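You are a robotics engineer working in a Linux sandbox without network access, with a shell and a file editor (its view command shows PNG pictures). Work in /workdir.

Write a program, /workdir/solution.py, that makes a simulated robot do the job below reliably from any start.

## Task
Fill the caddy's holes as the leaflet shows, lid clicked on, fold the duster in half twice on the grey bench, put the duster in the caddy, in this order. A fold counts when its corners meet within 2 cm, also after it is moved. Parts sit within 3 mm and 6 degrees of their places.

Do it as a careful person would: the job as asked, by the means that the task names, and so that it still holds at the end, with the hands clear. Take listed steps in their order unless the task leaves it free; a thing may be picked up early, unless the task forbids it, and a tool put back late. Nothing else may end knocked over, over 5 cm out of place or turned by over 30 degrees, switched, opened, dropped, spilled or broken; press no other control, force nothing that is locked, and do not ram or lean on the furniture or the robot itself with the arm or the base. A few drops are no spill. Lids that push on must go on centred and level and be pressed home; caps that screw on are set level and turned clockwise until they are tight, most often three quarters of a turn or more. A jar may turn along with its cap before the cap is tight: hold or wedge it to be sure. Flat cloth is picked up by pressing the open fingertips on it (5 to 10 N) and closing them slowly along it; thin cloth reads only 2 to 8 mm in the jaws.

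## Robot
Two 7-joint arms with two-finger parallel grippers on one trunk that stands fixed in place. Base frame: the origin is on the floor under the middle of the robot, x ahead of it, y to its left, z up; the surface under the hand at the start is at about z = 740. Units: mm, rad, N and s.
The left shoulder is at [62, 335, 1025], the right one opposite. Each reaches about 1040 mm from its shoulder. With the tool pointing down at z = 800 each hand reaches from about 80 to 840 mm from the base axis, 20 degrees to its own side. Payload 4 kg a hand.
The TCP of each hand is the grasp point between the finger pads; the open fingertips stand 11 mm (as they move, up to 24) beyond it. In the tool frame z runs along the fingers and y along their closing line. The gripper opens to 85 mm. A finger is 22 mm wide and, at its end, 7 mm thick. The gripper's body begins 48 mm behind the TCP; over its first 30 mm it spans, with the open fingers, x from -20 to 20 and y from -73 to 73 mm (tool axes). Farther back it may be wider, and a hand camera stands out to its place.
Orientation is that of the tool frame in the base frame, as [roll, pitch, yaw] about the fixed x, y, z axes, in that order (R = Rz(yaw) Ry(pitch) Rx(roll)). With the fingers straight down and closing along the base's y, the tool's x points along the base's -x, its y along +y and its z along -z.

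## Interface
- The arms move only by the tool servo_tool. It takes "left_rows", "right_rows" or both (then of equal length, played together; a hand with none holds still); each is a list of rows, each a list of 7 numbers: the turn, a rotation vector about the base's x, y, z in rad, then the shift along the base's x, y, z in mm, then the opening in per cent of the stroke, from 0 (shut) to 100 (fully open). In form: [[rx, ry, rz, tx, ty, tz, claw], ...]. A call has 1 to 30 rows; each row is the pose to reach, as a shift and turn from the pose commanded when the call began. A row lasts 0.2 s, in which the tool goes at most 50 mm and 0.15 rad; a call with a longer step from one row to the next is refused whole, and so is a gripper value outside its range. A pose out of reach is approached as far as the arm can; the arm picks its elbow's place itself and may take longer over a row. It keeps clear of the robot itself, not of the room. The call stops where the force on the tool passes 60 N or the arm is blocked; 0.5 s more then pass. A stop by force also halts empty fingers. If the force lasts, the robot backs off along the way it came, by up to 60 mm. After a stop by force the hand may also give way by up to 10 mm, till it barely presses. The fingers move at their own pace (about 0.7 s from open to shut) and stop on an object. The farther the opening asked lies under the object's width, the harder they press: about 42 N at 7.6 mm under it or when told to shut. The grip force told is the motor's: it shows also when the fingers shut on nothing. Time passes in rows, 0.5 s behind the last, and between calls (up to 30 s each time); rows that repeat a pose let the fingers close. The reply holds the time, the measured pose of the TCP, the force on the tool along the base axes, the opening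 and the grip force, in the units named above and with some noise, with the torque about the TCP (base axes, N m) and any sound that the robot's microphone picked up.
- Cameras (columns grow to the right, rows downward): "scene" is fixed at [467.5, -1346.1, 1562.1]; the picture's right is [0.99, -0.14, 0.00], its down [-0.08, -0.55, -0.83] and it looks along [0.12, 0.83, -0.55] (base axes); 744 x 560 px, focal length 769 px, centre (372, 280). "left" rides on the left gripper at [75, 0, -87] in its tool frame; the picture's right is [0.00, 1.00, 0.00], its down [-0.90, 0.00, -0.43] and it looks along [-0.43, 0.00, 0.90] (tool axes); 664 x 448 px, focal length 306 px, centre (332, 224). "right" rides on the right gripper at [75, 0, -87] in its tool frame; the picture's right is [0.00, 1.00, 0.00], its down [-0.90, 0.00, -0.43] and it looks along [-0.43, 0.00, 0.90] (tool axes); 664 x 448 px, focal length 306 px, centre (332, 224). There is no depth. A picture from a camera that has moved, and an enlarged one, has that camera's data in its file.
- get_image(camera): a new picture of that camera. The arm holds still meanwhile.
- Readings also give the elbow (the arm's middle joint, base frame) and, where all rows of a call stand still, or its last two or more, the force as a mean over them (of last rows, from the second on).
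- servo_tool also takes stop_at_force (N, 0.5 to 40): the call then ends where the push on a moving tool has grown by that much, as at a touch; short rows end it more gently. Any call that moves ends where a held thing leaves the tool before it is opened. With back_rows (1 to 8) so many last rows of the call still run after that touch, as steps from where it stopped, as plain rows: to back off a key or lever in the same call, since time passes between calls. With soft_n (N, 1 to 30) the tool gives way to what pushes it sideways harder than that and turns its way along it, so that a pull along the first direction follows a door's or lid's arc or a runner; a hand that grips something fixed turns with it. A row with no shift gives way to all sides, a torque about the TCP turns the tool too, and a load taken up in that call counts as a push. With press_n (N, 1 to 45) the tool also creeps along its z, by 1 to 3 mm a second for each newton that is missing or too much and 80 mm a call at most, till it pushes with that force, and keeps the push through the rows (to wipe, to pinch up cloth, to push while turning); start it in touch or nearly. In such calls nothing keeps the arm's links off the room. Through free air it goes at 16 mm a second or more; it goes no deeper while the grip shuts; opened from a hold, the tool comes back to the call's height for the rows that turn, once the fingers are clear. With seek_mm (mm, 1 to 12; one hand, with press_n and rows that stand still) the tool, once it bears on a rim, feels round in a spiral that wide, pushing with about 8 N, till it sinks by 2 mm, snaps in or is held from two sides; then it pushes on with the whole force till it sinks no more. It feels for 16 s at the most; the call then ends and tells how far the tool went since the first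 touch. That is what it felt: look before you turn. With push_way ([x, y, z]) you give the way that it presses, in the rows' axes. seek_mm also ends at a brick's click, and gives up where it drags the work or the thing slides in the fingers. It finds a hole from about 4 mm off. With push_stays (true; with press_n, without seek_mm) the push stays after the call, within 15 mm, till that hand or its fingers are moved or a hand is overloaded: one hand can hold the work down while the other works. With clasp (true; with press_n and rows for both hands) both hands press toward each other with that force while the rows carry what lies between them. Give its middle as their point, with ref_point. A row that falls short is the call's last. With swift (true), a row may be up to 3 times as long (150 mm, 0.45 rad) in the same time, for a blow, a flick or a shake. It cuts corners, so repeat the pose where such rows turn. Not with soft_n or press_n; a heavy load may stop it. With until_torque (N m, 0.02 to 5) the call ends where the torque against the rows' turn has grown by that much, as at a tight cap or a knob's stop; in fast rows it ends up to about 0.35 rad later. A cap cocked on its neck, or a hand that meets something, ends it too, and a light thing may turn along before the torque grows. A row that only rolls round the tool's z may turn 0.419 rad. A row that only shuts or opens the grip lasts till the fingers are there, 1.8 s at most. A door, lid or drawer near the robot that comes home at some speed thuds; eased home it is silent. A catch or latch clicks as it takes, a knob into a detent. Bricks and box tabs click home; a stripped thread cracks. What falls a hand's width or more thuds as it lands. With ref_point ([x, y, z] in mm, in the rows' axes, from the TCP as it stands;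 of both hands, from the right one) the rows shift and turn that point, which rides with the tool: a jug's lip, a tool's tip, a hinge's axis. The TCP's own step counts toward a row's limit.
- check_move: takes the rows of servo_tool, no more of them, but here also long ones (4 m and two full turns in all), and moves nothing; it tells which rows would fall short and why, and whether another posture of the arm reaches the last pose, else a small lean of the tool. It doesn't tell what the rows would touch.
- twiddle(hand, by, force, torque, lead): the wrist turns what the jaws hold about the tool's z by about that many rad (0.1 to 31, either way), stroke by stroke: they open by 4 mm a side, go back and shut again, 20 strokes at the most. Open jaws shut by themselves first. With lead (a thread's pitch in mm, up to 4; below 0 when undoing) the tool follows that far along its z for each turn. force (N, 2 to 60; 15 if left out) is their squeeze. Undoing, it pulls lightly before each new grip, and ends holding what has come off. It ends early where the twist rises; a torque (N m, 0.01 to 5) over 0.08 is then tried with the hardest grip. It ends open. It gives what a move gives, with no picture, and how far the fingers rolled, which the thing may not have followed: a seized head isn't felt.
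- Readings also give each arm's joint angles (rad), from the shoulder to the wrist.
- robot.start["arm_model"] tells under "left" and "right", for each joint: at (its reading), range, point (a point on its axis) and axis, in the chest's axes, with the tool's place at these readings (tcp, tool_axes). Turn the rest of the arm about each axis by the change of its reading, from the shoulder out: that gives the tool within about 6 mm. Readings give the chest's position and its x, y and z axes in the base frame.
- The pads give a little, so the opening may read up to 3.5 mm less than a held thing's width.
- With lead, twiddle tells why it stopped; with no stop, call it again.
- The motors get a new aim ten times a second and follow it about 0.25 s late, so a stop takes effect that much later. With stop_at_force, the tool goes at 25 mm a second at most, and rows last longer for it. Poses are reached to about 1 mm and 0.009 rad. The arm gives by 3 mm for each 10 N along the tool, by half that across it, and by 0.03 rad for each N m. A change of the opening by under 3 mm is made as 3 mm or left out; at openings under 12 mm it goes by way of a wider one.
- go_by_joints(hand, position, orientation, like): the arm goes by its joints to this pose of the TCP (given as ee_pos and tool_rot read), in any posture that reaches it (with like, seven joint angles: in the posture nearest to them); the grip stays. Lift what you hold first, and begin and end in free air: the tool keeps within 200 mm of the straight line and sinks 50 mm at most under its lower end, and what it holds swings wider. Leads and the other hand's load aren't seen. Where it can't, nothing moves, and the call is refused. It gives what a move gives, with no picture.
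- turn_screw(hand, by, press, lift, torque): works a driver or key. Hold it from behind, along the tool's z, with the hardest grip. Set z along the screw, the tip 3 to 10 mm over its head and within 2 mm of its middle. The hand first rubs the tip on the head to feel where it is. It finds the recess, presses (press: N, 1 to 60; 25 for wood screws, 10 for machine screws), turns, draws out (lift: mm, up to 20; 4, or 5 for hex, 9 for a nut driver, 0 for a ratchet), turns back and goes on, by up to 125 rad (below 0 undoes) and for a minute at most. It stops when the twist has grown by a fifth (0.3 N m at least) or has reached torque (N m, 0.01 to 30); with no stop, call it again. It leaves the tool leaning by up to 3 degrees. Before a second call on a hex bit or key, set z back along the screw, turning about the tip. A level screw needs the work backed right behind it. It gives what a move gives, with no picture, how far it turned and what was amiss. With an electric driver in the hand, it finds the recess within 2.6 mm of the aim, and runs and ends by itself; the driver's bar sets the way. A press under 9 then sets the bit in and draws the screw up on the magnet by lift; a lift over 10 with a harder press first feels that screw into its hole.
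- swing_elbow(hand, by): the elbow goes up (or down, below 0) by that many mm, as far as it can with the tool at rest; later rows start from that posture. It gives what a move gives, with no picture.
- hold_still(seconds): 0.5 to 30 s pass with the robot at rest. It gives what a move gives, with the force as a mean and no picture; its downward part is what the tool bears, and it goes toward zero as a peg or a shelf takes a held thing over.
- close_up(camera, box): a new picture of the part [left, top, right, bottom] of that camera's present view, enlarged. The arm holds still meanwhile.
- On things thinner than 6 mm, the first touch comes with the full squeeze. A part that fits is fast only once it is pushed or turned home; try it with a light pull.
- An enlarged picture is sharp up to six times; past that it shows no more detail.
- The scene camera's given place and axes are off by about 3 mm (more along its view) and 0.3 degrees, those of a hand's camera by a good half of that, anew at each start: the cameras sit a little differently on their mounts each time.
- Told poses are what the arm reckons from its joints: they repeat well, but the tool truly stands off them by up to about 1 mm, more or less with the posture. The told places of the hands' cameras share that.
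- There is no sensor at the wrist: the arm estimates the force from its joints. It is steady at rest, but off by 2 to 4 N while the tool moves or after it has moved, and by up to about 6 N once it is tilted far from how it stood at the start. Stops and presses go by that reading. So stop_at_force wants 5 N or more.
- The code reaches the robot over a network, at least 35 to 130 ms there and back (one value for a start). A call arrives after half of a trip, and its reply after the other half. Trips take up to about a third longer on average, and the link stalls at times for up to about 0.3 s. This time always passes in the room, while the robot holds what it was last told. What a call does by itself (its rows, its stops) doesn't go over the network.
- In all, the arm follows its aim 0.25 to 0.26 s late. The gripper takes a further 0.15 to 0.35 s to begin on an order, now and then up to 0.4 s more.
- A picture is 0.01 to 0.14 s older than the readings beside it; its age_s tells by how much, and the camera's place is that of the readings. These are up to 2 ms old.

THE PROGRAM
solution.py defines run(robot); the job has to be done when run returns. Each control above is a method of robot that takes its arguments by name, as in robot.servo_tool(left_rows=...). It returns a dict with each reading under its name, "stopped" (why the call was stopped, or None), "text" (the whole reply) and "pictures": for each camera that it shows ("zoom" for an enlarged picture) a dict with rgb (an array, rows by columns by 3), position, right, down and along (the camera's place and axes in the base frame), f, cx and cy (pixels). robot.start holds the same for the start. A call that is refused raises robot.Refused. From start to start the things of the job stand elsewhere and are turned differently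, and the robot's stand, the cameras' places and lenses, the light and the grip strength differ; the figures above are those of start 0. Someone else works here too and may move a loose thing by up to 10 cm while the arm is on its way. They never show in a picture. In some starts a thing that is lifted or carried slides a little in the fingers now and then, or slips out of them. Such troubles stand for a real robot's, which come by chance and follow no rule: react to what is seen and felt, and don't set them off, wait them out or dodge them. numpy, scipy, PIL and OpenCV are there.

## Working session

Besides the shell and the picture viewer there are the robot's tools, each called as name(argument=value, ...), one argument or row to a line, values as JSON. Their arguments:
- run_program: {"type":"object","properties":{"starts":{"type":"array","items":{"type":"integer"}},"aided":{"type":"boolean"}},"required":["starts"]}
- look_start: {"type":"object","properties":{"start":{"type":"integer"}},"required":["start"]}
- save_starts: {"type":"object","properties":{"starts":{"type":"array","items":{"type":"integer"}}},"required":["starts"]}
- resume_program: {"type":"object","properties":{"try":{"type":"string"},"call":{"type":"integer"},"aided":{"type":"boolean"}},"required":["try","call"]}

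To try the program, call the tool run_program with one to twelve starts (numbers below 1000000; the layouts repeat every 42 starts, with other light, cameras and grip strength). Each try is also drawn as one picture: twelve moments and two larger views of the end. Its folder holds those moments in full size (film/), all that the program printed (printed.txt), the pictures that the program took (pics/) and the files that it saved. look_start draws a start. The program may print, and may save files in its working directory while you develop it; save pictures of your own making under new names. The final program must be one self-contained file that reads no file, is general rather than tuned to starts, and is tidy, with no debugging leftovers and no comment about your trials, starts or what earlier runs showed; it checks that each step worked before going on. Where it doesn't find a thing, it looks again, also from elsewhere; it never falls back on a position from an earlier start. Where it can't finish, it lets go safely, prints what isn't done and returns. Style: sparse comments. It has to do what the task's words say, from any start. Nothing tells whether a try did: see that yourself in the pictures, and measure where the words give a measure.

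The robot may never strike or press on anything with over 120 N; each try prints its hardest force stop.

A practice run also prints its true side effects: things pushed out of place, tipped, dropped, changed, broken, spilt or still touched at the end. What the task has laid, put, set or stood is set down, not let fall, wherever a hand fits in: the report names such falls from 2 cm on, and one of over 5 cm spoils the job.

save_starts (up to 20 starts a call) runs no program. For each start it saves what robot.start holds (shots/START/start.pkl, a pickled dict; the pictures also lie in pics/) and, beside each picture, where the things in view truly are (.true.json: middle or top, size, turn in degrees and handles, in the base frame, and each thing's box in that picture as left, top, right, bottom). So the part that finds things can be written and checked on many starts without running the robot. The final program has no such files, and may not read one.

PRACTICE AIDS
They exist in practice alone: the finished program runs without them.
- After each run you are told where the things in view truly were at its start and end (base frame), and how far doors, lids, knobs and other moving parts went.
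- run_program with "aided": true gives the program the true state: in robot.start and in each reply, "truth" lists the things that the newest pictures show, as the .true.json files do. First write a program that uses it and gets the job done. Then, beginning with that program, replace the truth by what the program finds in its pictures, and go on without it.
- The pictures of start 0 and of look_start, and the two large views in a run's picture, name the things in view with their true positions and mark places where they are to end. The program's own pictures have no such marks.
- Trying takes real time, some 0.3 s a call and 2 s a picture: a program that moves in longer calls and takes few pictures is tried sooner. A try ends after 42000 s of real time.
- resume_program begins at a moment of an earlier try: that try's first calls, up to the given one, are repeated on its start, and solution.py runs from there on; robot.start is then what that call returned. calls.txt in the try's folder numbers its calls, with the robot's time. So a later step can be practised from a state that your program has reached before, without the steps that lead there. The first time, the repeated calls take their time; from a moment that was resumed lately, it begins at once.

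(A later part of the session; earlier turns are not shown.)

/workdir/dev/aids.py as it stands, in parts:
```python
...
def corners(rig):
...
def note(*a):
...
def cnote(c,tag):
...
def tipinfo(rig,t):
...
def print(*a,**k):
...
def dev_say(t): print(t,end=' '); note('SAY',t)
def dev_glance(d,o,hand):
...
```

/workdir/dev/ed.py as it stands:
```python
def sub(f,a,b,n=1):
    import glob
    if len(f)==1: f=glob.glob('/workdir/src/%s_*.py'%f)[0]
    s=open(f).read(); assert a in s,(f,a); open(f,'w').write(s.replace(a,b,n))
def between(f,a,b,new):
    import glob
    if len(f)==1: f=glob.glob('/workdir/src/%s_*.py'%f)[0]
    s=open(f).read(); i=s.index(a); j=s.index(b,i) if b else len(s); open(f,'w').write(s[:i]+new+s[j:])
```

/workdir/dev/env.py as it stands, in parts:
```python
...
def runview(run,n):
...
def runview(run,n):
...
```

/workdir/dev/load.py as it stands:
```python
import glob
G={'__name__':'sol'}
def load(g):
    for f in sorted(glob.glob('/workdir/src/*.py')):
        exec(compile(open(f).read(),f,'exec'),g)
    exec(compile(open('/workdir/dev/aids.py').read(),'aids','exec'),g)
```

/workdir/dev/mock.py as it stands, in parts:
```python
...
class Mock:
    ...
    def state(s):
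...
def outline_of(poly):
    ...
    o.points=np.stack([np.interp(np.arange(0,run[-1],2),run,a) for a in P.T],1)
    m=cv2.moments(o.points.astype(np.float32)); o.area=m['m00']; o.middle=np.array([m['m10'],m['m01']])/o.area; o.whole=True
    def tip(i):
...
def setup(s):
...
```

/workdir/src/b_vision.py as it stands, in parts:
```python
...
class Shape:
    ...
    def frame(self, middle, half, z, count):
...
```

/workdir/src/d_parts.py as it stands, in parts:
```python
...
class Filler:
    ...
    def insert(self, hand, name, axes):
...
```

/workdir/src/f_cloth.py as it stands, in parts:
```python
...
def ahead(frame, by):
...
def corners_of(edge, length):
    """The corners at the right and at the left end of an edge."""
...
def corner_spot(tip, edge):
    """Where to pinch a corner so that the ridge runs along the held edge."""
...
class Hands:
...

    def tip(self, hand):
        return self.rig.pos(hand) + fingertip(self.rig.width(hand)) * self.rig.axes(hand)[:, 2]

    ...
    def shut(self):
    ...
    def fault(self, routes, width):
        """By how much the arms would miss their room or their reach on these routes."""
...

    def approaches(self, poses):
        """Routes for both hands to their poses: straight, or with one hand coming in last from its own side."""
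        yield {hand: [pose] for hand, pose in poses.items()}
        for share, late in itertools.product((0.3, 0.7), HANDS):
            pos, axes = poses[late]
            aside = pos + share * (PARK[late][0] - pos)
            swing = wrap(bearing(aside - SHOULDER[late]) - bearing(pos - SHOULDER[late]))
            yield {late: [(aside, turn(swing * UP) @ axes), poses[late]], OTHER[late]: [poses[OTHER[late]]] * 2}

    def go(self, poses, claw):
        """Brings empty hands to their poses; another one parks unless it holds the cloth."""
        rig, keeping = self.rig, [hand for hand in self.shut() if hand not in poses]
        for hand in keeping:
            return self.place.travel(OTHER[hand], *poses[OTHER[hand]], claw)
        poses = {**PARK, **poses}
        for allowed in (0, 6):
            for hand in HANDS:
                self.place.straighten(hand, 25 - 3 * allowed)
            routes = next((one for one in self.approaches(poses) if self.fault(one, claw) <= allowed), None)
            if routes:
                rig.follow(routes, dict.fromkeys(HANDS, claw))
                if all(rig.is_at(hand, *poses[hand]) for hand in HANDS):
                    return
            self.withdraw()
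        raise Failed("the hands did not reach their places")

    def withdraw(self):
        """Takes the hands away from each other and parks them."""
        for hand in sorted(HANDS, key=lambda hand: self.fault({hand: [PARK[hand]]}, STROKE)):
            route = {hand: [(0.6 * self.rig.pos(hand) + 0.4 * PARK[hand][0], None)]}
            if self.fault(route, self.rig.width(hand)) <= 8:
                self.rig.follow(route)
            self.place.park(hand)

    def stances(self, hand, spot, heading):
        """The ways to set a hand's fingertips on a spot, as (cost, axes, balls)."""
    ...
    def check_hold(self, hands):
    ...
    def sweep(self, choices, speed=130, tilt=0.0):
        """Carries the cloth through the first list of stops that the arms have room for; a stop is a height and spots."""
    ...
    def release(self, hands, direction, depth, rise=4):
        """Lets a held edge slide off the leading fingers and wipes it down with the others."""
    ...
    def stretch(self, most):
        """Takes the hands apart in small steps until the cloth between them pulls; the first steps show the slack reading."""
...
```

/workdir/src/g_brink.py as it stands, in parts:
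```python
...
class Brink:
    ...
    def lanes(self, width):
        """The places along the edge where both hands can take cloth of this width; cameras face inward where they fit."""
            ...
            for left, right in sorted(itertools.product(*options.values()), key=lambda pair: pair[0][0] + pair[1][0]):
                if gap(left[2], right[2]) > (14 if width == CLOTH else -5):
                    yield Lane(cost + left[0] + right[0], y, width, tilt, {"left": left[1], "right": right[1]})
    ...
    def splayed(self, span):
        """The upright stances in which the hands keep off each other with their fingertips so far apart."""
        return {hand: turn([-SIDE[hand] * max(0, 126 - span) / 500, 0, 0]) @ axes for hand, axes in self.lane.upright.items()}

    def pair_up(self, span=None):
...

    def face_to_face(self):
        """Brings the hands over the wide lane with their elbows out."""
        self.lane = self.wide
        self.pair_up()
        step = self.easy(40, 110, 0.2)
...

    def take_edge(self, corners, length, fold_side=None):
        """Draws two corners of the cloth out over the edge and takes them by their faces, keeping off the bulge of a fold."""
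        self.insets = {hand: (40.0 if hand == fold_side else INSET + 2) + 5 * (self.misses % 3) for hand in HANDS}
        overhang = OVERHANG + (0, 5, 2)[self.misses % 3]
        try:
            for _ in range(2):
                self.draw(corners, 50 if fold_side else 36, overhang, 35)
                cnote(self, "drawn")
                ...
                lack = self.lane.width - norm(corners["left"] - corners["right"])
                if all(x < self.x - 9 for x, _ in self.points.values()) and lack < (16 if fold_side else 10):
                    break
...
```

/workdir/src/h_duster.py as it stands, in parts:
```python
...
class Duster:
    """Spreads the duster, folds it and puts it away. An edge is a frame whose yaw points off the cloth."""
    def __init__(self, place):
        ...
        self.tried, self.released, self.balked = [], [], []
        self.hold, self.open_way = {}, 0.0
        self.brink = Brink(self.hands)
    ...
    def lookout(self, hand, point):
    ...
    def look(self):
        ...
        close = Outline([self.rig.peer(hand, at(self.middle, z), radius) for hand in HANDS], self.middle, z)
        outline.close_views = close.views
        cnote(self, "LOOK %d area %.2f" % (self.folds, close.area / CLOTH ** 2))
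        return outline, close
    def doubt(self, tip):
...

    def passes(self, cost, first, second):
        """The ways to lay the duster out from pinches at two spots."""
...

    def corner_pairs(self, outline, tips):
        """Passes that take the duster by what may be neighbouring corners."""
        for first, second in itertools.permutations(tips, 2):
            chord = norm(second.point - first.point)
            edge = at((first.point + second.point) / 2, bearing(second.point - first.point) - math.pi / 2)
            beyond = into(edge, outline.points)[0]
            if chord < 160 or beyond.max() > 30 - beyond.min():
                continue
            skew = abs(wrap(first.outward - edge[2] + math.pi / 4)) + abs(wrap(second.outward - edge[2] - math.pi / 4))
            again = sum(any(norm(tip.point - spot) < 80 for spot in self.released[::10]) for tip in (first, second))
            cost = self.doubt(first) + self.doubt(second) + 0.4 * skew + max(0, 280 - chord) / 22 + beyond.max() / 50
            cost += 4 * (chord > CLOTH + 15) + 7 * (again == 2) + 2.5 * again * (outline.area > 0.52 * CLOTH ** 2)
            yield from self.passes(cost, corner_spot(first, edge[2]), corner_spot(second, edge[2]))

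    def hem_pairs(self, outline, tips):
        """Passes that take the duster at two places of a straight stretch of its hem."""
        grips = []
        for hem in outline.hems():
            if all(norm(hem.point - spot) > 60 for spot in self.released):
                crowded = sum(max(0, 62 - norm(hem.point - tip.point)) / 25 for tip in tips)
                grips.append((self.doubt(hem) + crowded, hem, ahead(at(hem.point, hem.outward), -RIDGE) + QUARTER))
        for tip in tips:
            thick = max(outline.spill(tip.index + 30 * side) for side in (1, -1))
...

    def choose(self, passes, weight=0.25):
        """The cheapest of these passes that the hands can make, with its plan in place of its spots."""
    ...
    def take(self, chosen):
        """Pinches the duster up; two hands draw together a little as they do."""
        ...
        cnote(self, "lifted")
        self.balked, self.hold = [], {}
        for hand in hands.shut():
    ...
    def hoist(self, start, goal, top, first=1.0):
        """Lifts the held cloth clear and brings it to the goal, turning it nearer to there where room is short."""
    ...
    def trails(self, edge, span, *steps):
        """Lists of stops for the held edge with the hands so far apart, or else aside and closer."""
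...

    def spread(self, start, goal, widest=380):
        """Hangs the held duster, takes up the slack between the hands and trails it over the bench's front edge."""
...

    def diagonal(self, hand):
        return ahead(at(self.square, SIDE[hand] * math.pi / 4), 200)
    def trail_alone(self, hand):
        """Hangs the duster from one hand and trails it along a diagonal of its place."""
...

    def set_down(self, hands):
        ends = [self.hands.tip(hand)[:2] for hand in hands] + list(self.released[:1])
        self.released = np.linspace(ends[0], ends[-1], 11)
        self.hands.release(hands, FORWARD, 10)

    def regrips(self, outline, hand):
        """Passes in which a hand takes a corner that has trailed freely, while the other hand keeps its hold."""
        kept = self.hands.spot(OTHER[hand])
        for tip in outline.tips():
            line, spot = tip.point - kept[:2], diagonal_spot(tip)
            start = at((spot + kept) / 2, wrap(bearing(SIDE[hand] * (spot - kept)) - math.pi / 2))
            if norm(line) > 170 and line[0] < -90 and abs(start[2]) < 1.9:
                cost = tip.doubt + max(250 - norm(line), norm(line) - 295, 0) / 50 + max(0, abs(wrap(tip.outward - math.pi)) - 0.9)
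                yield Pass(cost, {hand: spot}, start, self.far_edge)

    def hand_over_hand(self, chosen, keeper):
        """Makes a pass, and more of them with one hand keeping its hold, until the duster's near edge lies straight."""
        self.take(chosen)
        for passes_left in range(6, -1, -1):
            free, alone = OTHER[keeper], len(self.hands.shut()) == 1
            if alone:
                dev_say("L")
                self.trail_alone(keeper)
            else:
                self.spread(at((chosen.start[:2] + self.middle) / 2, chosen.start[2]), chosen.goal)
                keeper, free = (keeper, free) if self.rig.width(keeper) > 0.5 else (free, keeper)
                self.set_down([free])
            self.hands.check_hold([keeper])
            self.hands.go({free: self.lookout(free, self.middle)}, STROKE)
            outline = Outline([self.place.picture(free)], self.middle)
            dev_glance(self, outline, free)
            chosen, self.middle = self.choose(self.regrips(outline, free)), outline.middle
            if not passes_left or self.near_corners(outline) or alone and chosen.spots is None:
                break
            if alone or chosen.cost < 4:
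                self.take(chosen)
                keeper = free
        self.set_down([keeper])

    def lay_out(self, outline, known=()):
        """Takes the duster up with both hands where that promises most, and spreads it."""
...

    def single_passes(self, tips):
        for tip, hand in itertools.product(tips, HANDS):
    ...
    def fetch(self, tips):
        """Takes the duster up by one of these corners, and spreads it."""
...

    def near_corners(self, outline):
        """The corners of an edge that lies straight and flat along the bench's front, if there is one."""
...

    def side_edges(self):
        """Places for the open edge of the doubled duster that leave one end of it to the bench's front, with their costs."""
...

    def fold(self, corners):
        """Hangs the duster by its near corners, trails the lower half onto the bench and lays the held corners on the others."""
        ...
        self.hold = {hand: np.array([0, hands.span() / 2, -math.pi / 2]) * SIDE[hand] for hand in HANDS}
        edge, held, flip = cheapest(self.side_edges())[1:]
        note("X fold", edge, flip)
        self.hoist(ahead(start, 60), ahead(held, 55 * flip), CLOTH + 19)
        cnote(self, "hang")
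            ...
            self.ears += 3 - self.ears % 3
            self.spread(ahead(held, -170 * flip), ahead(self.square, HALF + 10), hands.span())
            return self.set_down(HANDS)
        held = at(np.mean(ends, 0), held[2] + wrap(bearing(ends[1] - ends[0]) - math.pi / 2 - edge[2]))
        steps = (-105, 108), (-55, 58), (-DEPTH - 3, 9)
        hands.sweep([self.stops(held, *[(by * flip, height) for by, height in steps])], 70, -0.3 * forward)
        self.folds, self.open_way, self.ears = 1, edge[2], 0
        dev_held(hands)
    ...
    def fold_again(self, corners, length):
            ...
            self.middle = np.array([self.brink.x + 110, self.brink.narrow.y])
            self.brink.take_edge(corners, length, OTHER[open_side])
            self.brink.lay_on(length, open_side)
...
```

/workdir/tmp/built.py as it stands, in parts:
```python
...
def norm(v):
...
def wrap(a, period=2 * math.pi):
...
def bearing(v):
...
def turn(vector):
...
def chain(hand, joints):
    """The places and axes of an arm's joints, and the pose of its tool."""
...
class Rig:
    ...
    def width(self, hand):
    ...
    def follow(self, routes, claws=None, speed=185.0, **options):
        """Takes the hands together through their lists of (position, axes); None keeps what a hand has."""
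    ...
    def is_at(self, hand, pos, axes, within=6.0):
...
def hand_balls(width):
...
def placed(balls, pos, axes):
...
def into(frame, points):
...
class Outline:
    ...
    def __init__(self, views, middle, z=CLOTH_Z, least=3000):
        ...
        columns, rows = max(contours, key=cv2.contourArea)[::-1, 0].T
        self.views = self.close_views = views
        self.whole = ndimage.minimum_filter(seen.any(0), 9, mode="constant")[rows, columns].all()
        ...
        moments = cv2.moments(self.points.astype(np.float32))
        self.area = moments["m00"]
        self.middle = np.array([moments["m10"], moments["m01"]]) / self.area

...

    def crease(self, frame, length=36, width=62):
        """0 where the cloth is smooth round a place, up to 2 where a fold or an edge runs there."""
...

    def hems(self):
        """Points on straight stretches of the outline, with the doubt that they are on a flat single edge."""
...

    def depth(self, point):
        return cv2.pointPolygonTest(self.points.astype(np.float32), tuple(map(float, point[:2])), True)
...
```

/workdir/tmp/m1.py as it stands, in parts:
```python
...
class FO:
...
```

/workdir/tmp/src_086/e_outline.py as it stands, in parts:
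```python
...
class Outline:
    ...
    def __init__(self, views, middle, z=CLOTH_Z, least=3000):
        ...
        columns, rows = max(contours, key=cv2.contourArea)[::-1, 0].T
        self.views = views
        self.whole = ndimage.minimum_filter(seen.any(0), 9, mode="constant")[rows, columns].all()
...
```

```bash
cd /workdir && cat > tmp/w4.py <<'E'
import sys,re; sys.path.insert(0,'/workdir/dev')
from env import *
for run in sys.argv[1:]:
    for l in open(f'/workdir/runs/{run}/notes.txt'):
        if '] LOOK 0' in l and 'GLANCE' not in l and float(l.split()[5])>0.55:
            n=int(re.match(r'\[(\d+)',l)[1]); vs=[runview(run,k) for k in (n-3,n-2)]
            K=np.array([t for t in vs[0].state['truth'] if t['name']=='duster'][0]['own_corners'])
            o=Outline(vs,K.mean(0)[:2]); T=o.tips()
            L,R=(max(T,key=lambda t:t.point@[-1,s]) for s in (1,-1))
            print(run[9:],n,l.split()[5],'len %.0f'%norm(L.point-R.point),'dep %.0f'%o.depth((L.point+R.point)/2),*['| off %.0f dbt %.1f spill %.1f %.1f'%(np.linalg.norm(K[:,:2]-t.point,axis=1).min(),t.doubt,o.spill(t.index-30*s),o.spill(t.index-70*s)) for t,s in ((L,1),(R,-1))])
E
python3 tmp/w4.py 095_start{26,105,25,33,100,31,101,3} 096_start{3,36,105}
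```

```text
26 210 0.66 len 269 dep 6 | off 35 dbt 0.8 spill 2.3 3.0 | off 4 dbt 0.9 spill 2.5 2.8
26 235 0.68 len 266 dep 1 | off 36 dbt 0.7 spill 2.6 3.1 | off 5 dbt 1.0 spill 2.6 2.3
26 262 0.72 len 265 dep 6 | off 37 dbt 0.7 spill 1.7 2.2 | off 5 dbt 0.9 spill 2.5 2.7
26 276 0.62 len 256 dep 5 | off 37 dbt 2.6 spill 3.8 4.6 | off 5 dbt 1.5 spill 2.4 2.2
26 304 0.62 len 270 dep 13 | off 38 dbt 0.7 spill 1.4 3.7 | off 6 dbt 0.9 spill 1.6 3.5
26 329 0.71 len 268 dep 4 | off 38 dbt 0.6 spill 2.0 2.7 | off 5 dbt 0.8 spill 2.1 2.3
26 354 0.75 len 271 dep 6 | off 35 dbt 0.6 spill 2.0 2.4 | off 5 dbt 0.9 spill 2.2 2.3
26 379 0.74 len 270 dep 3 | off 38 dbt 0.7 spill 2.7 3.5 | off 6 dbt 0.8 spill 3.2 3.4
26 407 0.74 len 281 dep 3 | off 17 dbt 0.7 spill 1.3 1.0 | off 1 dbt 0.7 spill 2.1 2.4
26 443 0.74 len 288 dep 2 | off 17 dbt 0.7 spill 2.5 3.0 | off 5 dbt 0.7 spill 2.3 2.3
26 479 0.75 len 286 dep 2 | off 17 dbt 0.6 spill 2.3 2.7 | off 5 dbt 0.7 spill 2.8 2.5
105 225 0.70 len 267 dep 4 | off 36 dbt 0.7 spill 1.2 1.2 | off 3 dbt 0.5 spill 0.9 0.9
105 250 0.71 len 270 dep 5 | off 35 dbt 0.7 spill 0.7 4.1 | off 3 dbt 0.4 spill 0.7 0.7
105 277 0.72 len 268 dep 5 | off 37 dbt 0.8 spill 1.4 1.0 | off 3 dbt 0.5 spill 0.8 1.1
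105 302 0.72 len 270 dep 4 | off 37 dbt 1.0 spill 1.3 1.1 | off 3 dbt 0.4 spill 1.0 1.2
105 330 0.72 len 268 dep 6 | off 37 dbt 0.9 spill 1.5 2.7 | off 3 dbt 0.5 spill 0.8 0.9
105 354 0.87 len 306 dep 2 | off 3 dbt 0.9 spill 1.5 2.1 | off 3 dbt 0.5 spill 0.9 0.9
25 222 0.64 len 264 dep 5 | off 36 dbt 0.6 spill 0.8 1.5 | off 4 dbt 0.7 spill 0.9 1.3
25 248 0.86 len 308 dep 4 | off 3 dbt 0.7 spill 1.4 1.1 | off 2 dbt 0.7 spill 1.6 1.2
33 259 0.77 len 309 dep 9 | off 1 dbt 1.1 spill 2.1 1.2 | off 3 dbt 2.5 spill 8.8 2.4
33 284 0.76 len 286 dep 3 | off 4 dbt 0.9 spill 1.3 1.4 | off 16 dbt 1.0 spill 4.4 9.8
33 320 0.78 len 292 dep 3 | off 4 dbt 0.9 spill 1.3 1.3 | off 15 dbt 0.7 spill 1.8 3.4
33 356 0.78 len 293 dep 4 | off 3 dbt 0.9 spill 1.2 1.1 | off 16 dbt 0.6 spill 1.7 3.6
33 392 0.78 len 289 dep 2 | off 3 dbt 0.9 spill 0.9 1.1 | off 16 dbt 0.7 spill 1.5 2.8
33 417 0.86 len 308 dep 5 | off 1 dbt 1.2 spill 2.9 1.8 | off 4 dbt 0.6 spill 4.8 11.1
33 531 0.69 len 245 dep 5 | off 4 dbt 1.1 spill 1.6 1.3 | off 48 dbt 1.0 spill 4.5 9.8
100 219 0.69 len 307 dep 17 | off 5 dbt 0.6 spill 0.9 0.8 | off 4 dbt 0.8 spill 1.0 2.5
31 202 0.70 len 291 dep 9 | off 16 dbt 1.1 spill 3.3 8.8 | off 3 dbt 0.6 spill 0.8 1.1
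101 233 0.74 len 287 dep 8 | off 13 dbt 0.9 spill 3.5 2.9 | off 3 dbt 0.7 spill 2.2 3.9
101 267 1.00 len 310 dep 5 | off 4 dbt 0.9 spill 2.1 2.5 | off 3 dbt 0.8 spill 1.9 1.6
3 340 0.79 len 307 dep 14 | off 2 dbt 0.5 spill 0.7 1.1 | off 2 dbt 0.8 spill 1.4 1.2
3 266 0.69 len 309 dep 11 | off 3 dbt 0.7 spill 1.2 1.1 | off 5 dbt 0.8 spill 1.7 2.4
3 308 0.72 len 310 dep 4 | off 3 dbt 0.6 spill 0.7 0.6 | off 4 dbt 0.6 spill 1.0 1.4
3 340 0.73 len 310 dep 4 | off 2 dbt 0.6 spill 0.7 0.7 | off 4 dbt 0.6 spill 1.0 1.1
3 367 0.73 len 310 dep 3 | off 3 dbt 0.5 spill 0.8 0.6 | off 4 dbt 0.6 spill 1.0 1.3
3 391 0.81 len 297 dep 6 | off 1 dbt 1.0 spill 1.2 0.7 | off 5 dbt 1.0 spill 1.5 1.6
3 404 0.81 len 289 dep 7 | off 3 dbt 1.0 spill 1.2 0.7 | off 7 dbt 1.5 spill 1.9 2.4
3 417 0.80 len 292 dep 9 | off 1 dbt 1.0 spill 1.4 0.9 | off 5 dbt 1.8 spill 3.6 5.8
3 442 0.86 len 306 dep 3 | off 2 dbt 0.8 spill 0.9 0.8 | off 4 dbt 0.8 spill 0.9 1.7
3 541 0.70 len 307 dep 7 | off 3 dbt 0.7 spill 1.0 0.8 | off 1 dbt 0.9 spill 1.3 1.4
36 331 0.74 len 306 dep 5 | off 2 dbt 0.7 spill 2.0 1.8 | off 3 dbt 0.9 spill 2.7 2.0
105 186 0.74 len 308 dep 11 | off 3 dbt 0.8 spill 1.1 2.1 | off 3 dbt 0.5 spill 1.0 0.7
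```

```bash
cd /workdir && cat > tmp/w5.py <<'E'
import sys,re; sys.path.insert(0,'/workdir/dev')
from env import *
import env; env.note=lambda *a:None
d=Duster.__new__(Duster); d.tried=[]; d.released=[]; d.far_edge=None
for run in sys.argv[1:]:
    out=[]
    for l in open(f'/workdir/runs/{run}/notes.txt'):
        if 'GLANCE' in l and float(l.split()[5])<0.53:
            n=int(re.match(r'\[(\d+)',l)[1]); v=runview(run,n-1)
            K=np.array([t for t in v.state['truth'] if t['name']=='duster'][0]['own_corners'])
            o=Outline([v],K.mean(0)[:2]); kept=np.array(v.state[OTHER[v.cam]+'_ee_pos'])
            T=[t for t in o.tips() if norm(t.point-kept[:2])>120]
            P=sorted(d.corner_pairs(o,T),key=lambda p:p.cost)
            if P and P[0].cost<6:
                D=[np.linalg.norm(K[:,:2]-s[:2],axis=1) for s in P[0].spots.values()]
                out.append('%s c%.1f %s'%(l.split()[5],P[0].cost,''.join('abcd'[x.argmin()] if 35<x.min()<60 else '-' for x in D)))
    print(run,' | '.join(out))
E
python3 tmp/w5.py $(cd runs; ls -d 09[56]*)
```

```text
095_start100 0.30 c4.3 bc
095_start101 0.48 c4.3 a-
095_start104 
095_start105 0.46 c4.0 a-
095_start25 0.36 c3.0 da
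095_start26 0.49 c4.2 ac
095_start3 0.34 c5.8 ac
095_start31 0.42 c3.9 ac
095_start32 0.45 c3.4 a-
095_start33 0.40 c3.9 -d
095_start34 
095_start36 0.34 c4.9 -c | 0.38 c5.2 b- | 0.41 c5.6 cb
096_start100 0.49 c4.9 bc
096_start101 
096_start104 0.29 c5.4 -- | 0.50 c2.9 dc | 0.50 c5.0 cd
096_start105 0.47 c3.4 ad
096_start25 
096_start26 0.30 c4.7 ac
096_start3 0.48 c5.6 b-
096_start31 0.31 c5.5 -c | 0.44 c3.6 cb | 0.46 c5.1 cd
096_start32 0.32 c4.4 bd | 0.31 c4.0 --
096_start33 0.35 c5.8 --
096_start34 0.46 c4.9 bd
096_start36 0.31 c5.4 -b | 0.42 c5.1 cb | 0.49 c1.5 ab | 0.52 c2.4 dc
```

```bash
cd /workdir && cp -r src tmp/src_096 && cat > tmp/e4.py <<'E'
import sys; sys.path.insert(0,'/workdir/dev')
from ed import *
between('e','    def crease(','    def tip(self','')
between('e','    def hems(','    def depth(','')
sub('e','self.views = self.close_views = views','self.views = views')
sub('h','        outline.close_views = close.views\n','')
between('h','    def hem_pairs','    def choose','')
between('f','    def approaches','    def stances','''    def approaches(self, poses):
        """Routes for the hands to their poses: straight, or with one hand coming in last from its own side."""
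        yield {hand: [pose] for hand, pose in poses.items()}
        for share, late in itertools.product((0.3, 0.7), poses):
            pos, axes = poses[late]
            aside = pos + share * (PARK[late][0] - pos)
            swing = wrap(bearing(aside - SHOULDER[late]) - bearing(pos - SHOULDER[late]))
            yield {hand: [(aside, turn(swing * UP) @ axes) if hand == late else pose, pose] for hand, pose in poses.items()}

    def go(self, poses, claw):
        """Brings empty hands to their poses; another one parks unless it holds the cloth."""
        rig = self.rig
        poses = {**{hand: PARK[hand] for hand in HANDS if hand not in self.shut()}, **poses}
        for allowed in (0, 6):
            for hand in poses:
                self.place.straighten(hand, 25 - 3 * allowed)
            routes = next((one for one in self.approaches(poses) if self.fault(one, claw) <= allowed), None)
            if routes:
                rig.follow(routes, dict.fromkeys(poses, claw))
                if all(rig.is_at(hand, *pose) for hand, pose in poses.items()):
                    return
            self.withdraw(poses)
        for hand, pose in poses.items():
            self.place.travel(hand, *pose, claw)

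    def withdraw(self, hands):
        """Takes the hands away from each other and parks them."""
        for hand in sorted(hands, key=lambda hand: self.fault({hand: [PARK[hand]]}, STROKE)):
            route = {hand: [(0.6 * self.rig.pos(hand) + 0.4 * PARK[hand][0], None)]}
            if self.fault(route, self.rig.width(hand)) <= 8:
                self.rig.follow(route)
            self.place.park(hand)

''')
between('h','    def passes(','    def choose','''    def corner_pairs(self, outline, tips):
        """Passes that take the duster by what may be neighbouring corners."""
        for first, second in itertools.permutations(tips, 2):
            chord = norm(second.point - first.point)
            edge = at((first.point + second.point) / 2, bearing(second.point - first.point) - math.pi / 2)
            beyond = into(edge, outline.points)[0]
            if chord < 160 or beyond.max() > 30 - beyond.min():
                continue
            skew = abs(wrap(first.outward - edge[2] + math.pi / 4)) + abs(wrap(second.outward - edge[2] - math.pi / 4))
            again = sum(any(norm(tip.point - spot) < 80 for spot in self.released) for tip in (first, second))
            cost = self.doubt(first) + self.doubt(second) + 0.4 * skew + beyond.max() / 50 + 4 * (chord > CLOTH + 15)
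            if self.turned:
                cost += max(0, 300 - chord) / 8
            else:
                cost += max(0, 280 - chord) / 22 + 7 * (again == 2) + 2.5 * again * outline.lies_open
            spots = corner_spot(first, edge[2]), corner_spot(second, edge[2])
            for hands, flip in ((HANDS[::-1], 0), (HANDS, math.pi)):
                start = at(np.mean(spots, 0), wrap(bearing(spots[1] - spots[0]) - math.pi / 2 + flip))
                if abs(start[2]) < 1.9:
                    yield Pass(cost + 0.1 * start[2] ** 2, dict(zip(hands, spots)), start, self.far_edge)

''')
sub('e','''        self.area = moments["m00"]
''','''        self.area, self.lies_open = moments["m00"], moments["m00"] > 0.52 * CLOTH ** 2
''')
sub('h','self.balked, self.hold = [], {}','self.balked, self.hold, self.turned = [], {}, False')
sub('h','self.hold, self.open_way = {}, 0.0','self.hold, self.open_way, self.turned = {}, 0.0, False')
between('h','    def spread(','    def diagonal(','''    def spread(self, start, goal, slack=False):
        """Hangs the held duster, takes up any slack between the hands and trails it over the bench's front edge."""
        hands, span, front = self.hands, self.hands.span() - 4, self.brink.x - 35 - goal[0]
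        with contextlib.suppress(Slipped):
            self.hoist(start, ahead(goal, -200), 335, 0.6)
            span = hands.stretch(380) if slack else span
            note("span", span)
            cnote(self, "hanging")
            hands.sweep(itertools.chain(self.trails(goal, span, (front, 330), (front, 140), (front + 170, 70)),
                                        self.trails(goal, span, (-307, 305), (-227, 250))), 110)
        with contextlib.suppress(Slipped):
            hands.sweep(self.trails(goal, span, (-22, 45), (0, 32)), 100)
        self.middle, self.tried, self.released = self.square[:2], [], []

''')
between('h','    def set_down(','    def single_passes','''    def set_down(self, hands):
        self.released += [self.hands.tip(hand)[:2] for hand in hands]
        self.hands.release(hands, FORWARD, 10)

    def regrips(self, tips, hand):
        """Passes in which a hand takes a corner that has trailed freely, while the other hand keeps its hold."""
        kept = self.hands.spot(OTHER[hand])
        for tip in tips:
            line = tip.point - kept[:2]
            spot = corner_spot(tip, bearing(line) + math.copysign(math.pi / 2, wrap(tip.outward - bearing(line))))
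            start = at((spot + kept) / 2, wrap(bearing(SIDE[hand] * (spot - kept)) - math.pi / 2))
            if norm(line) > 170 and line[0] < -70 and abs(start[2]) < 1.9:
                cost = tip.doubt + max(255 - norm(line), norm(line) - 290, 0) / 50 + max(0, abs(wrap(tip.outward - math.pi)) - 0.9)
                yield Pass(cost, {hand: spot}, start, self.far_edge)

    def hand_over_hand(self, chosen, keeper):
        """Makes a pass, and more of them with one hand keeping its hold, until the duster shows a whole edge."""
        self.take(chosen)
        for passes_left in range(4, -1, -1):
            free, alone = OTHER[keeper], len(self.hands.shut()) == 1
            if alone:
                dev_say("L")
                self.trail_alone(keeper)
            else:
                self.spread(at((chosen.start[:2] + self.middle) / 2, chosen.start[2]), chosen.goal, slack=True)
                keeper, free = (keeper, free) if self.rig.width(keeper) > 0.5 else (free, keeper)
                self.set_down([free])
            self.hands.check_hold([keeper])
            self.hands.go({free: self.lookout(free, self.middle)}, STROKE)
            outline = Outline([self.place.picture(free)], self.middle)
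            dev_glance(self, outline, free)
            tips = [tip for tip in outline.tips() if norm(tip.point - self.hands.tip(keeper)[:2]) > 120]
            chosen, self.middle = self.choose(self.regrips(tips, free)), outline.middle
            if not passes_left or outline.lies_open or any(pair.cost < 3.3 for pair in self.corner_pairs(outline, tips)):
                break
            if chosen.cost < (7 if alone else 4.5):
                self.take(chosen)
                keeper = free
            elif alone or passes_left < 2 or outline.area > 0.31 * CLOTH ** 2:
                break
        self.set_down([keeper])

    def lay_out(self, outline, known=()):
        """Takes the duster up with both hands where that promises most, and spreads it."""
        tips, chosen = outline.tips(), self.choose(self.corner_pairs(outline, known))
        if chosen.spots is None:
            chosen = self.choose(self.corner_pairs(outline, tips))
        if chosen.cost > 14:
            return self.fetch(tips)
        dev_say("C")
        doubts = {hand: min(tip.doubt + norm(tip.point - spot[:2]) / 20 for tip in tips) for hand, (spot, _) in chosen.spots.items()}
        self.hand_over_hand(chosen, min(HANDS, key=doubts.get))

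''')
between('h','    def near_corners','    def side_edges','''    def near_corners(self, outline, shortest):
        """The corners of an edge that lies straight and flat along the bench's front, if there is one."""
        for left, right in itertools.permutations(outline.tips(), 2):
            line = left.point - right.point
            skew = abs(wrap(left.outward - bearing(line) - math.pi / 4)) + abs(wrap(right.outward - bearing(line) - 3 * math.pi / 4))
            if abs(wrap(bearing(line) - math.pi / 2)) < 0.35 and shortest < norm(line) < CLOTH + 11 and skew < 0.6:
                note("near edge", norm(line), left.doubt, right.doubt, skew, tipinfo(self.rig, left.point), tipinfo(self.rig, right.point))
                if max(left.doubt, right.doubt) < 2.2 and norm((left.point + right.point) / 2 - ahead(self.square, -HALF)[:2]) < 120:
                    return {"left": left.point, "right": right.point}
        return None

    def near_ears(self, outline):
        """The turned-in corners at the near edge, if the duster lies open."""
        left, right = (outline.points[np.argmax(outline.points @ [-1, SIDE[hand]])] for hand in HANDS)
        edge, length = at((left + right) / 2, bearing(left - right) + math.pi / 2), norm(left - right)
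        is_edge = outline.lies_open and -55 < length - CLOTH < 11 and abs(outline.depth(edge)) < 25
        return list(outline.dog_ears(corners_of(edge, length))) if is_edge and self.ears <= MOST_EARS else []

    def open_out(self, wide, close):
        """Folds the duster if it lies ready for that, or else frees a corner of it, turns it over or lays it out anew."""
        whole, narrowed, ears = self.near_corners(wide, CLOTH - 14), self.near_corners(wide, 240), self.near_ears(close)
        self.scoops, self.ears = self.scoops + 1 if whole and not ears and self.scoops < 3 else 0, self.ears + bool(ears)
        if ears and self.ears % 3 and ears[0][0] > self.brink.x + 15:
            dev_say("N")
            self.hands.nip(ahead(ears[0], 4 * (self.ears % 3) - 13) + QUARTER)
        elif self.scoops:
            self.fold(self.take_near_edge(whole, CLOTH))
        elif narrowed and not (whole or ears or self.turned):
            dev_say("TURN")
            self.turned = True
            self.turn_over(self.take_near_edge(narrowed, norm(narrowed["left"] - narrowed["right"])))
        else:
            self.lay_out(wide)

    def take_near_edge(self, corners, width):
        """Lifts the near edge by its faces and gives its frame."""
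        hands, brink = self.hands, self.brink
        brink.face_to_face(width)
        self.middle, self.released = np.array([brink.x + 130, brink.wide.y]), []
        brink.take_edge(corners, 200, HANDS if width < CLOTH else ())
        self.hold = {hand: np.array([0, hands.span() / 2, -math.pi / 2]) * SIDE[hand] for hand in HANDS}
        return ahead(at((hands.tip("left") + hands.tip("right")) / 2, 0), 60)

    def turn_over(self, start):
        """Lays an edge that is held by its faces down flat at the far side, which leaves both side edges whole."""
        self.spread(start, ahead(self.square, HALF + 10))
        self.set_down(HANDS)
        self.turned = True

''')
between('h','    def fold(self, corners)','        edge, held, flip = cheapest','''    def fold(self, start):
        """Hangs the duster by the held corners, trails the lower half onto the bench and lays those corners on the others."""
        hands, brink = self.hands, self.brink
''')
sub('h','self.hoist(ahead(start, 60), ahead(held','self.hoist(start, ahead(held')
sub('h','''            self.spread(ahead(held, -170 * flip), ahead(self.square, HALF + 10), hands.span())
            return self.set_down(HANDS)
''','''            return self.turn_over(ahead(held, -170 * flip))
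''')
sub('h','take_edge(corners, length, OTHER[open_side])','take_edge(corners, length, [OTHER[open_side]])')
sub('h','self.folds, self.open_way, self.ears = 1, edge[2], 0','self.folds, self.open_way, self.ears, self.turned = 1, edge[2], 0, False')
sub('g','''    def face_to_face(self):
        """Brings the hands over the wide lane with their elbows out."""
        self.lane = self.wide
''','''    def face_to_face(self, width):
        """Brings the hands over the wide lane with their elbows out."""
        self.lane = self.wide._replace(width=width)
''')
sub('g','''        return {hand: turn([-SIDE[hand] * max(0, 126 - span) / 500, 0, 0]) @ axes for hand, axes in self.lane.upright.items()}
''','''        lean = max(0, (126 - span) / 500 if self.lane.width == HALF else (230 - span) / 220)
        return {hand: turn([-SIDE[hand] * lean, 0, 0]) @ axes for hand, axes in self.lane.upright.items()}
''')
sub('g','length, fold_side=None):','length, folded):')
sub('g','''by their faces, keeping off the bulge of a fold."""
        self.insets = {hand: (40.0 if hand == fold_side else INSET + 2) + 5 * (self.misses % 3) for hand in HANDS}
''','''by their faces, keeping off its folded sides."""
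        inset = 40.0 if self.lane.width == HALF else np.clip(self.lane.width / 2 - 95, 30, 45)
        self.insets = {hand: (inset if hand in folded else INSET + 2) + 5 * (self.misses % 3) for hand in HANDS}
''')
sub('g','50 if fold_side else 36','50 if folded else 36')
sub('g','16 if fold_side else 10','16 if folded else 10')
sub('/workdir/dev/mock.py',"o.whole=True","o.whole=True; o.lies_open=o.area>.52*312**2")
E
python3 tmp/e4.py && cat > tmp/w6.py <<'E'
import sys; sys.path.insert(0,'/workdir/dev')
from mock import *
def one(s):
    p,d=setup(s); b=d.brink; b.lane=b.wide; o=[]
    for span in (284,230,200,180):
        b.pair_up(span); o.append(gap(*[placed(hand_balls(70),*b.pose(h,(-7,5,b.lane.tilt))) for h in HANDS]))
    return '%d E%d y%d t%.2f %s %s'%(s,b.x,b.wide.y,b.wide.tilt,np.round([a[1,2] for a in b.wide.upright.values()],2).tolist(),np.round(o).astype(int))
import multiprocessing as mp
print(' | '.join(mp.Pool(2).map(one,range(42))))
E
python3 tmp/w6.py
```

```text
0 E415 y0 t0.50 [0.09, -0.09] [57  3  5  9] | 1 E215 y60 t0.40 [0.41, -0.05] [ 19 -33  -7 -10] | 2 E465 y0 t0.50 [0.05, -0.05] [65 11 15 18] | 3 E215 y20 t0.40 [0.29, -0.17] [ 16 -38 -26 -25] | 4 E365 y0 t0.50 [0.2, -0.2] [ 33 -21 -21 -19] | 5 E315 y0 t0.50 [0.23, -0.23] [ 16 -38 -29 -28] | 6 E315 y0 t0.50 [0.23, -0.23] [ 16 -38 -29 -28] | 7 E265 y0 t0.50 [0.23, -0.23] [ 16 -38 -29 -28] | 8 E415 y0 t0.50 [0.09, -0.09] [57  3  5  9] | 9 E215 y40 t0.40 [0.35, -0.11] [ 17 -36 -17 -19] | 10 E315 y0 t0.50 [0.23, -0.23] [ 16 -38 -29 -28] | 11 E415 y20 t0.50 [0.15, -0.07] [53  0  2  4] | 12 E265 y0 t0.50 [0.23, -0.23] [ 16 -38 -29 -28] | 13 E365 y0 t0.50 [0.2, -0.2] [ 33 -21 -21 -19] | 14 E415 y60 t0.50 [0.23, -0.02] [52  0  1  2] | 15 E465 y20 t0.50 [0.08, -0.03] [65 11 15 18] | 16 E315 y0 t0.50 [0.23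, -0.23] [ 16 -38 -29 -28] | 17 E315 y40 t0.50 [0.35, -0.11] [ 17 -36 -17 -19] | 18 E215 y0 t0.40 [0.23, -0.23] [ 16 -38 -29 -28] | 19 E265 y0 t0.50 [0.23, -0.23] [ 16 -38 -29 -28] | 20 E365 y100 t0.50 [0.46, -0.01] [ 21 -29  -6  -2] | 21 E315 y0 t0.50 [0.23, -0.23] [ 16 -38 -29 -28] | 22 E365 y100 t0.50 [0.46, -0.01] [ 21 -29  -6  -2] | 23 E315 y0 t0.50 [0.23, -0.23] [ 16 -38 -29 -28] | 24 E365 y240 t0.50 [-0.52, 0.02] [156 103 109 114] | 25 E415 y0 t0.50 [0.09, -0.09] [57  3  5  9] | 26 E365 y0 t0.50 [0.2, -0.2] [ 33 -21 -21 -19] | 27 E315 y0 t0.50 [0.23, -0.23] [ 16 -38 -29 -28] | 28 E365 y0 t0.50 [0.2, -0.2] [ 33 -21 -21 -19] | 29 E265 y0 t0.50 [0.23, -0.23] [ 16 -38 -29 -28] | 30 E365 y0 t0.50 [0.2, -0.2] [ 33 -21 -21 -19] | 31 E265 y100 t0.50 [0.53, 0.03] [ 15 -38 -13  -9] | 32 E265 y0 t0.50 [0.23, -0.23] [ 16 -38 -29 -28] | 33 E465 y0 t0.50 [0.05, -0.05] [65 11 15 18] | 34 E315 y0 t0.50 [0.23, -0.23] [ 16 -38 -29 -28] | 35 E415 y0 t0.50 [0.09, -0.09] [57  3  5  9] | 36 E315 y-120 t0.50 [-0.09, -0.56] [ 23 -30 -10  -7] | 37 E315 y0 t0.50 [0.23, -0.23] [ 16 -38 -29 -28] | 38 E315 y20 t0.50 [0.29, -0.17] [ 16 -38 -26 -25] | 39 E215 y0 t0.40 [0.23, -0.23] [ 16 -38 -29 -28] | 40 E365 y40 t0.50 [0.28, -0.08] [ 40 -10 -11 -10] | 41 E365 y0 t0.50 [0.2, -0.2] [ 33 -21 -21 -19]
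```

```bash
cd /workdir && python3 - <<'E'
import sys; sys.path.insert(0,'/workdir/dev')
from ed import *
sub('g','(14 if width == CLOTH else -5)','(-5 if width == HALF else 14)')
E
cat > tmp/w6.py <<'E'
import sys; sys.path.insert(0,'/workdir/dev')
from mock import *
def one(s):
    p,d=setup(s); b=d.brink; o=[]
    for w in (312,270,250,225):
        L=sorted(b.lanes(w),key=lambda l:l.cost)[:1]
        o+=['%.1f y%d t%.2f %s'%(l.cost,l.y,l.tilt,np.round([a[1,2] for a in l.upright.values()],2).tolist()) for l in L] or ['none']
    return '%d E%d '%(s,b.x)+' | '.join(o)
import multiprocessing as mp
print('\n'.join(mp.Pool(2).map(one,[18,1,7,31,5,36,4,20,24,0])))
E
python3 tmp/w6.py
```

```text
18 E215 3.9 y0 t0.40 [0.23, -0.23] | none | none | none
1 E215 4.4 y60 t0.40 [0.41, -0.05] | none | none | none
7 E265 2.4 y0 t0.50 [0.23, -0.23] | 3.8 y-60 t0.40 [-0.04, -0.35] | none | none
31 E265 3.4 y100 t0.50 [0.53, 0.03] | 4.2 y80 t0.45 [0.37, 0.07] | none | none
5 E315 1.3 y0 t0.50 [0.23, -0.23] | 2.1 y-60 t0.50 [-0.04, -0.35] | 3.1 y-80 t0.40 [-0.13, -0.31] | none
36 E315 3.1 y-120 t0.50 [-0.09, -0.56] | 2.8 y-80 t0.50 [-0.07, -0.37] | 3.2 y-80 t0.40 [-0.13, -0.31] | none
4 E365 0.9 y0 t0.50 [0.2, -0.2] | 0.8 y-20 t0.50 [0.04, -0.16] | 1.7 y80 t0.50 [0.31, 0.13] | 3.4 y0 t0.35 [-0.08, 0.11]
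20 E365 2.0 y100 t0.50 [0.46, -0.01] | 1.4 y80 t0.50 [0.34, 0.03] | 1.7 y80 t0.50 [0.31, 0.13] | 4.3 y240 t0.50 [-0.58, 0.0]
24 E365 3.1 y240 t0.50 [-0.52, 0.02] | 3.4 y140 t0.50 [0.45, 0.18] | 3.7 y240 t0.50 [-0.58, 0.0] | 4.3 y240 t0.50 [-0.58, 0.0]
0 E415 0.4 y0 t0.50 [0.09, -0.09] | 0.2 y0 t0.50 [0.06, -0.06] | 0.3 y0 t0.50 [-0.0, 0.0] | 2.3 y0 t0.50 [-0.08, 0.11]
```

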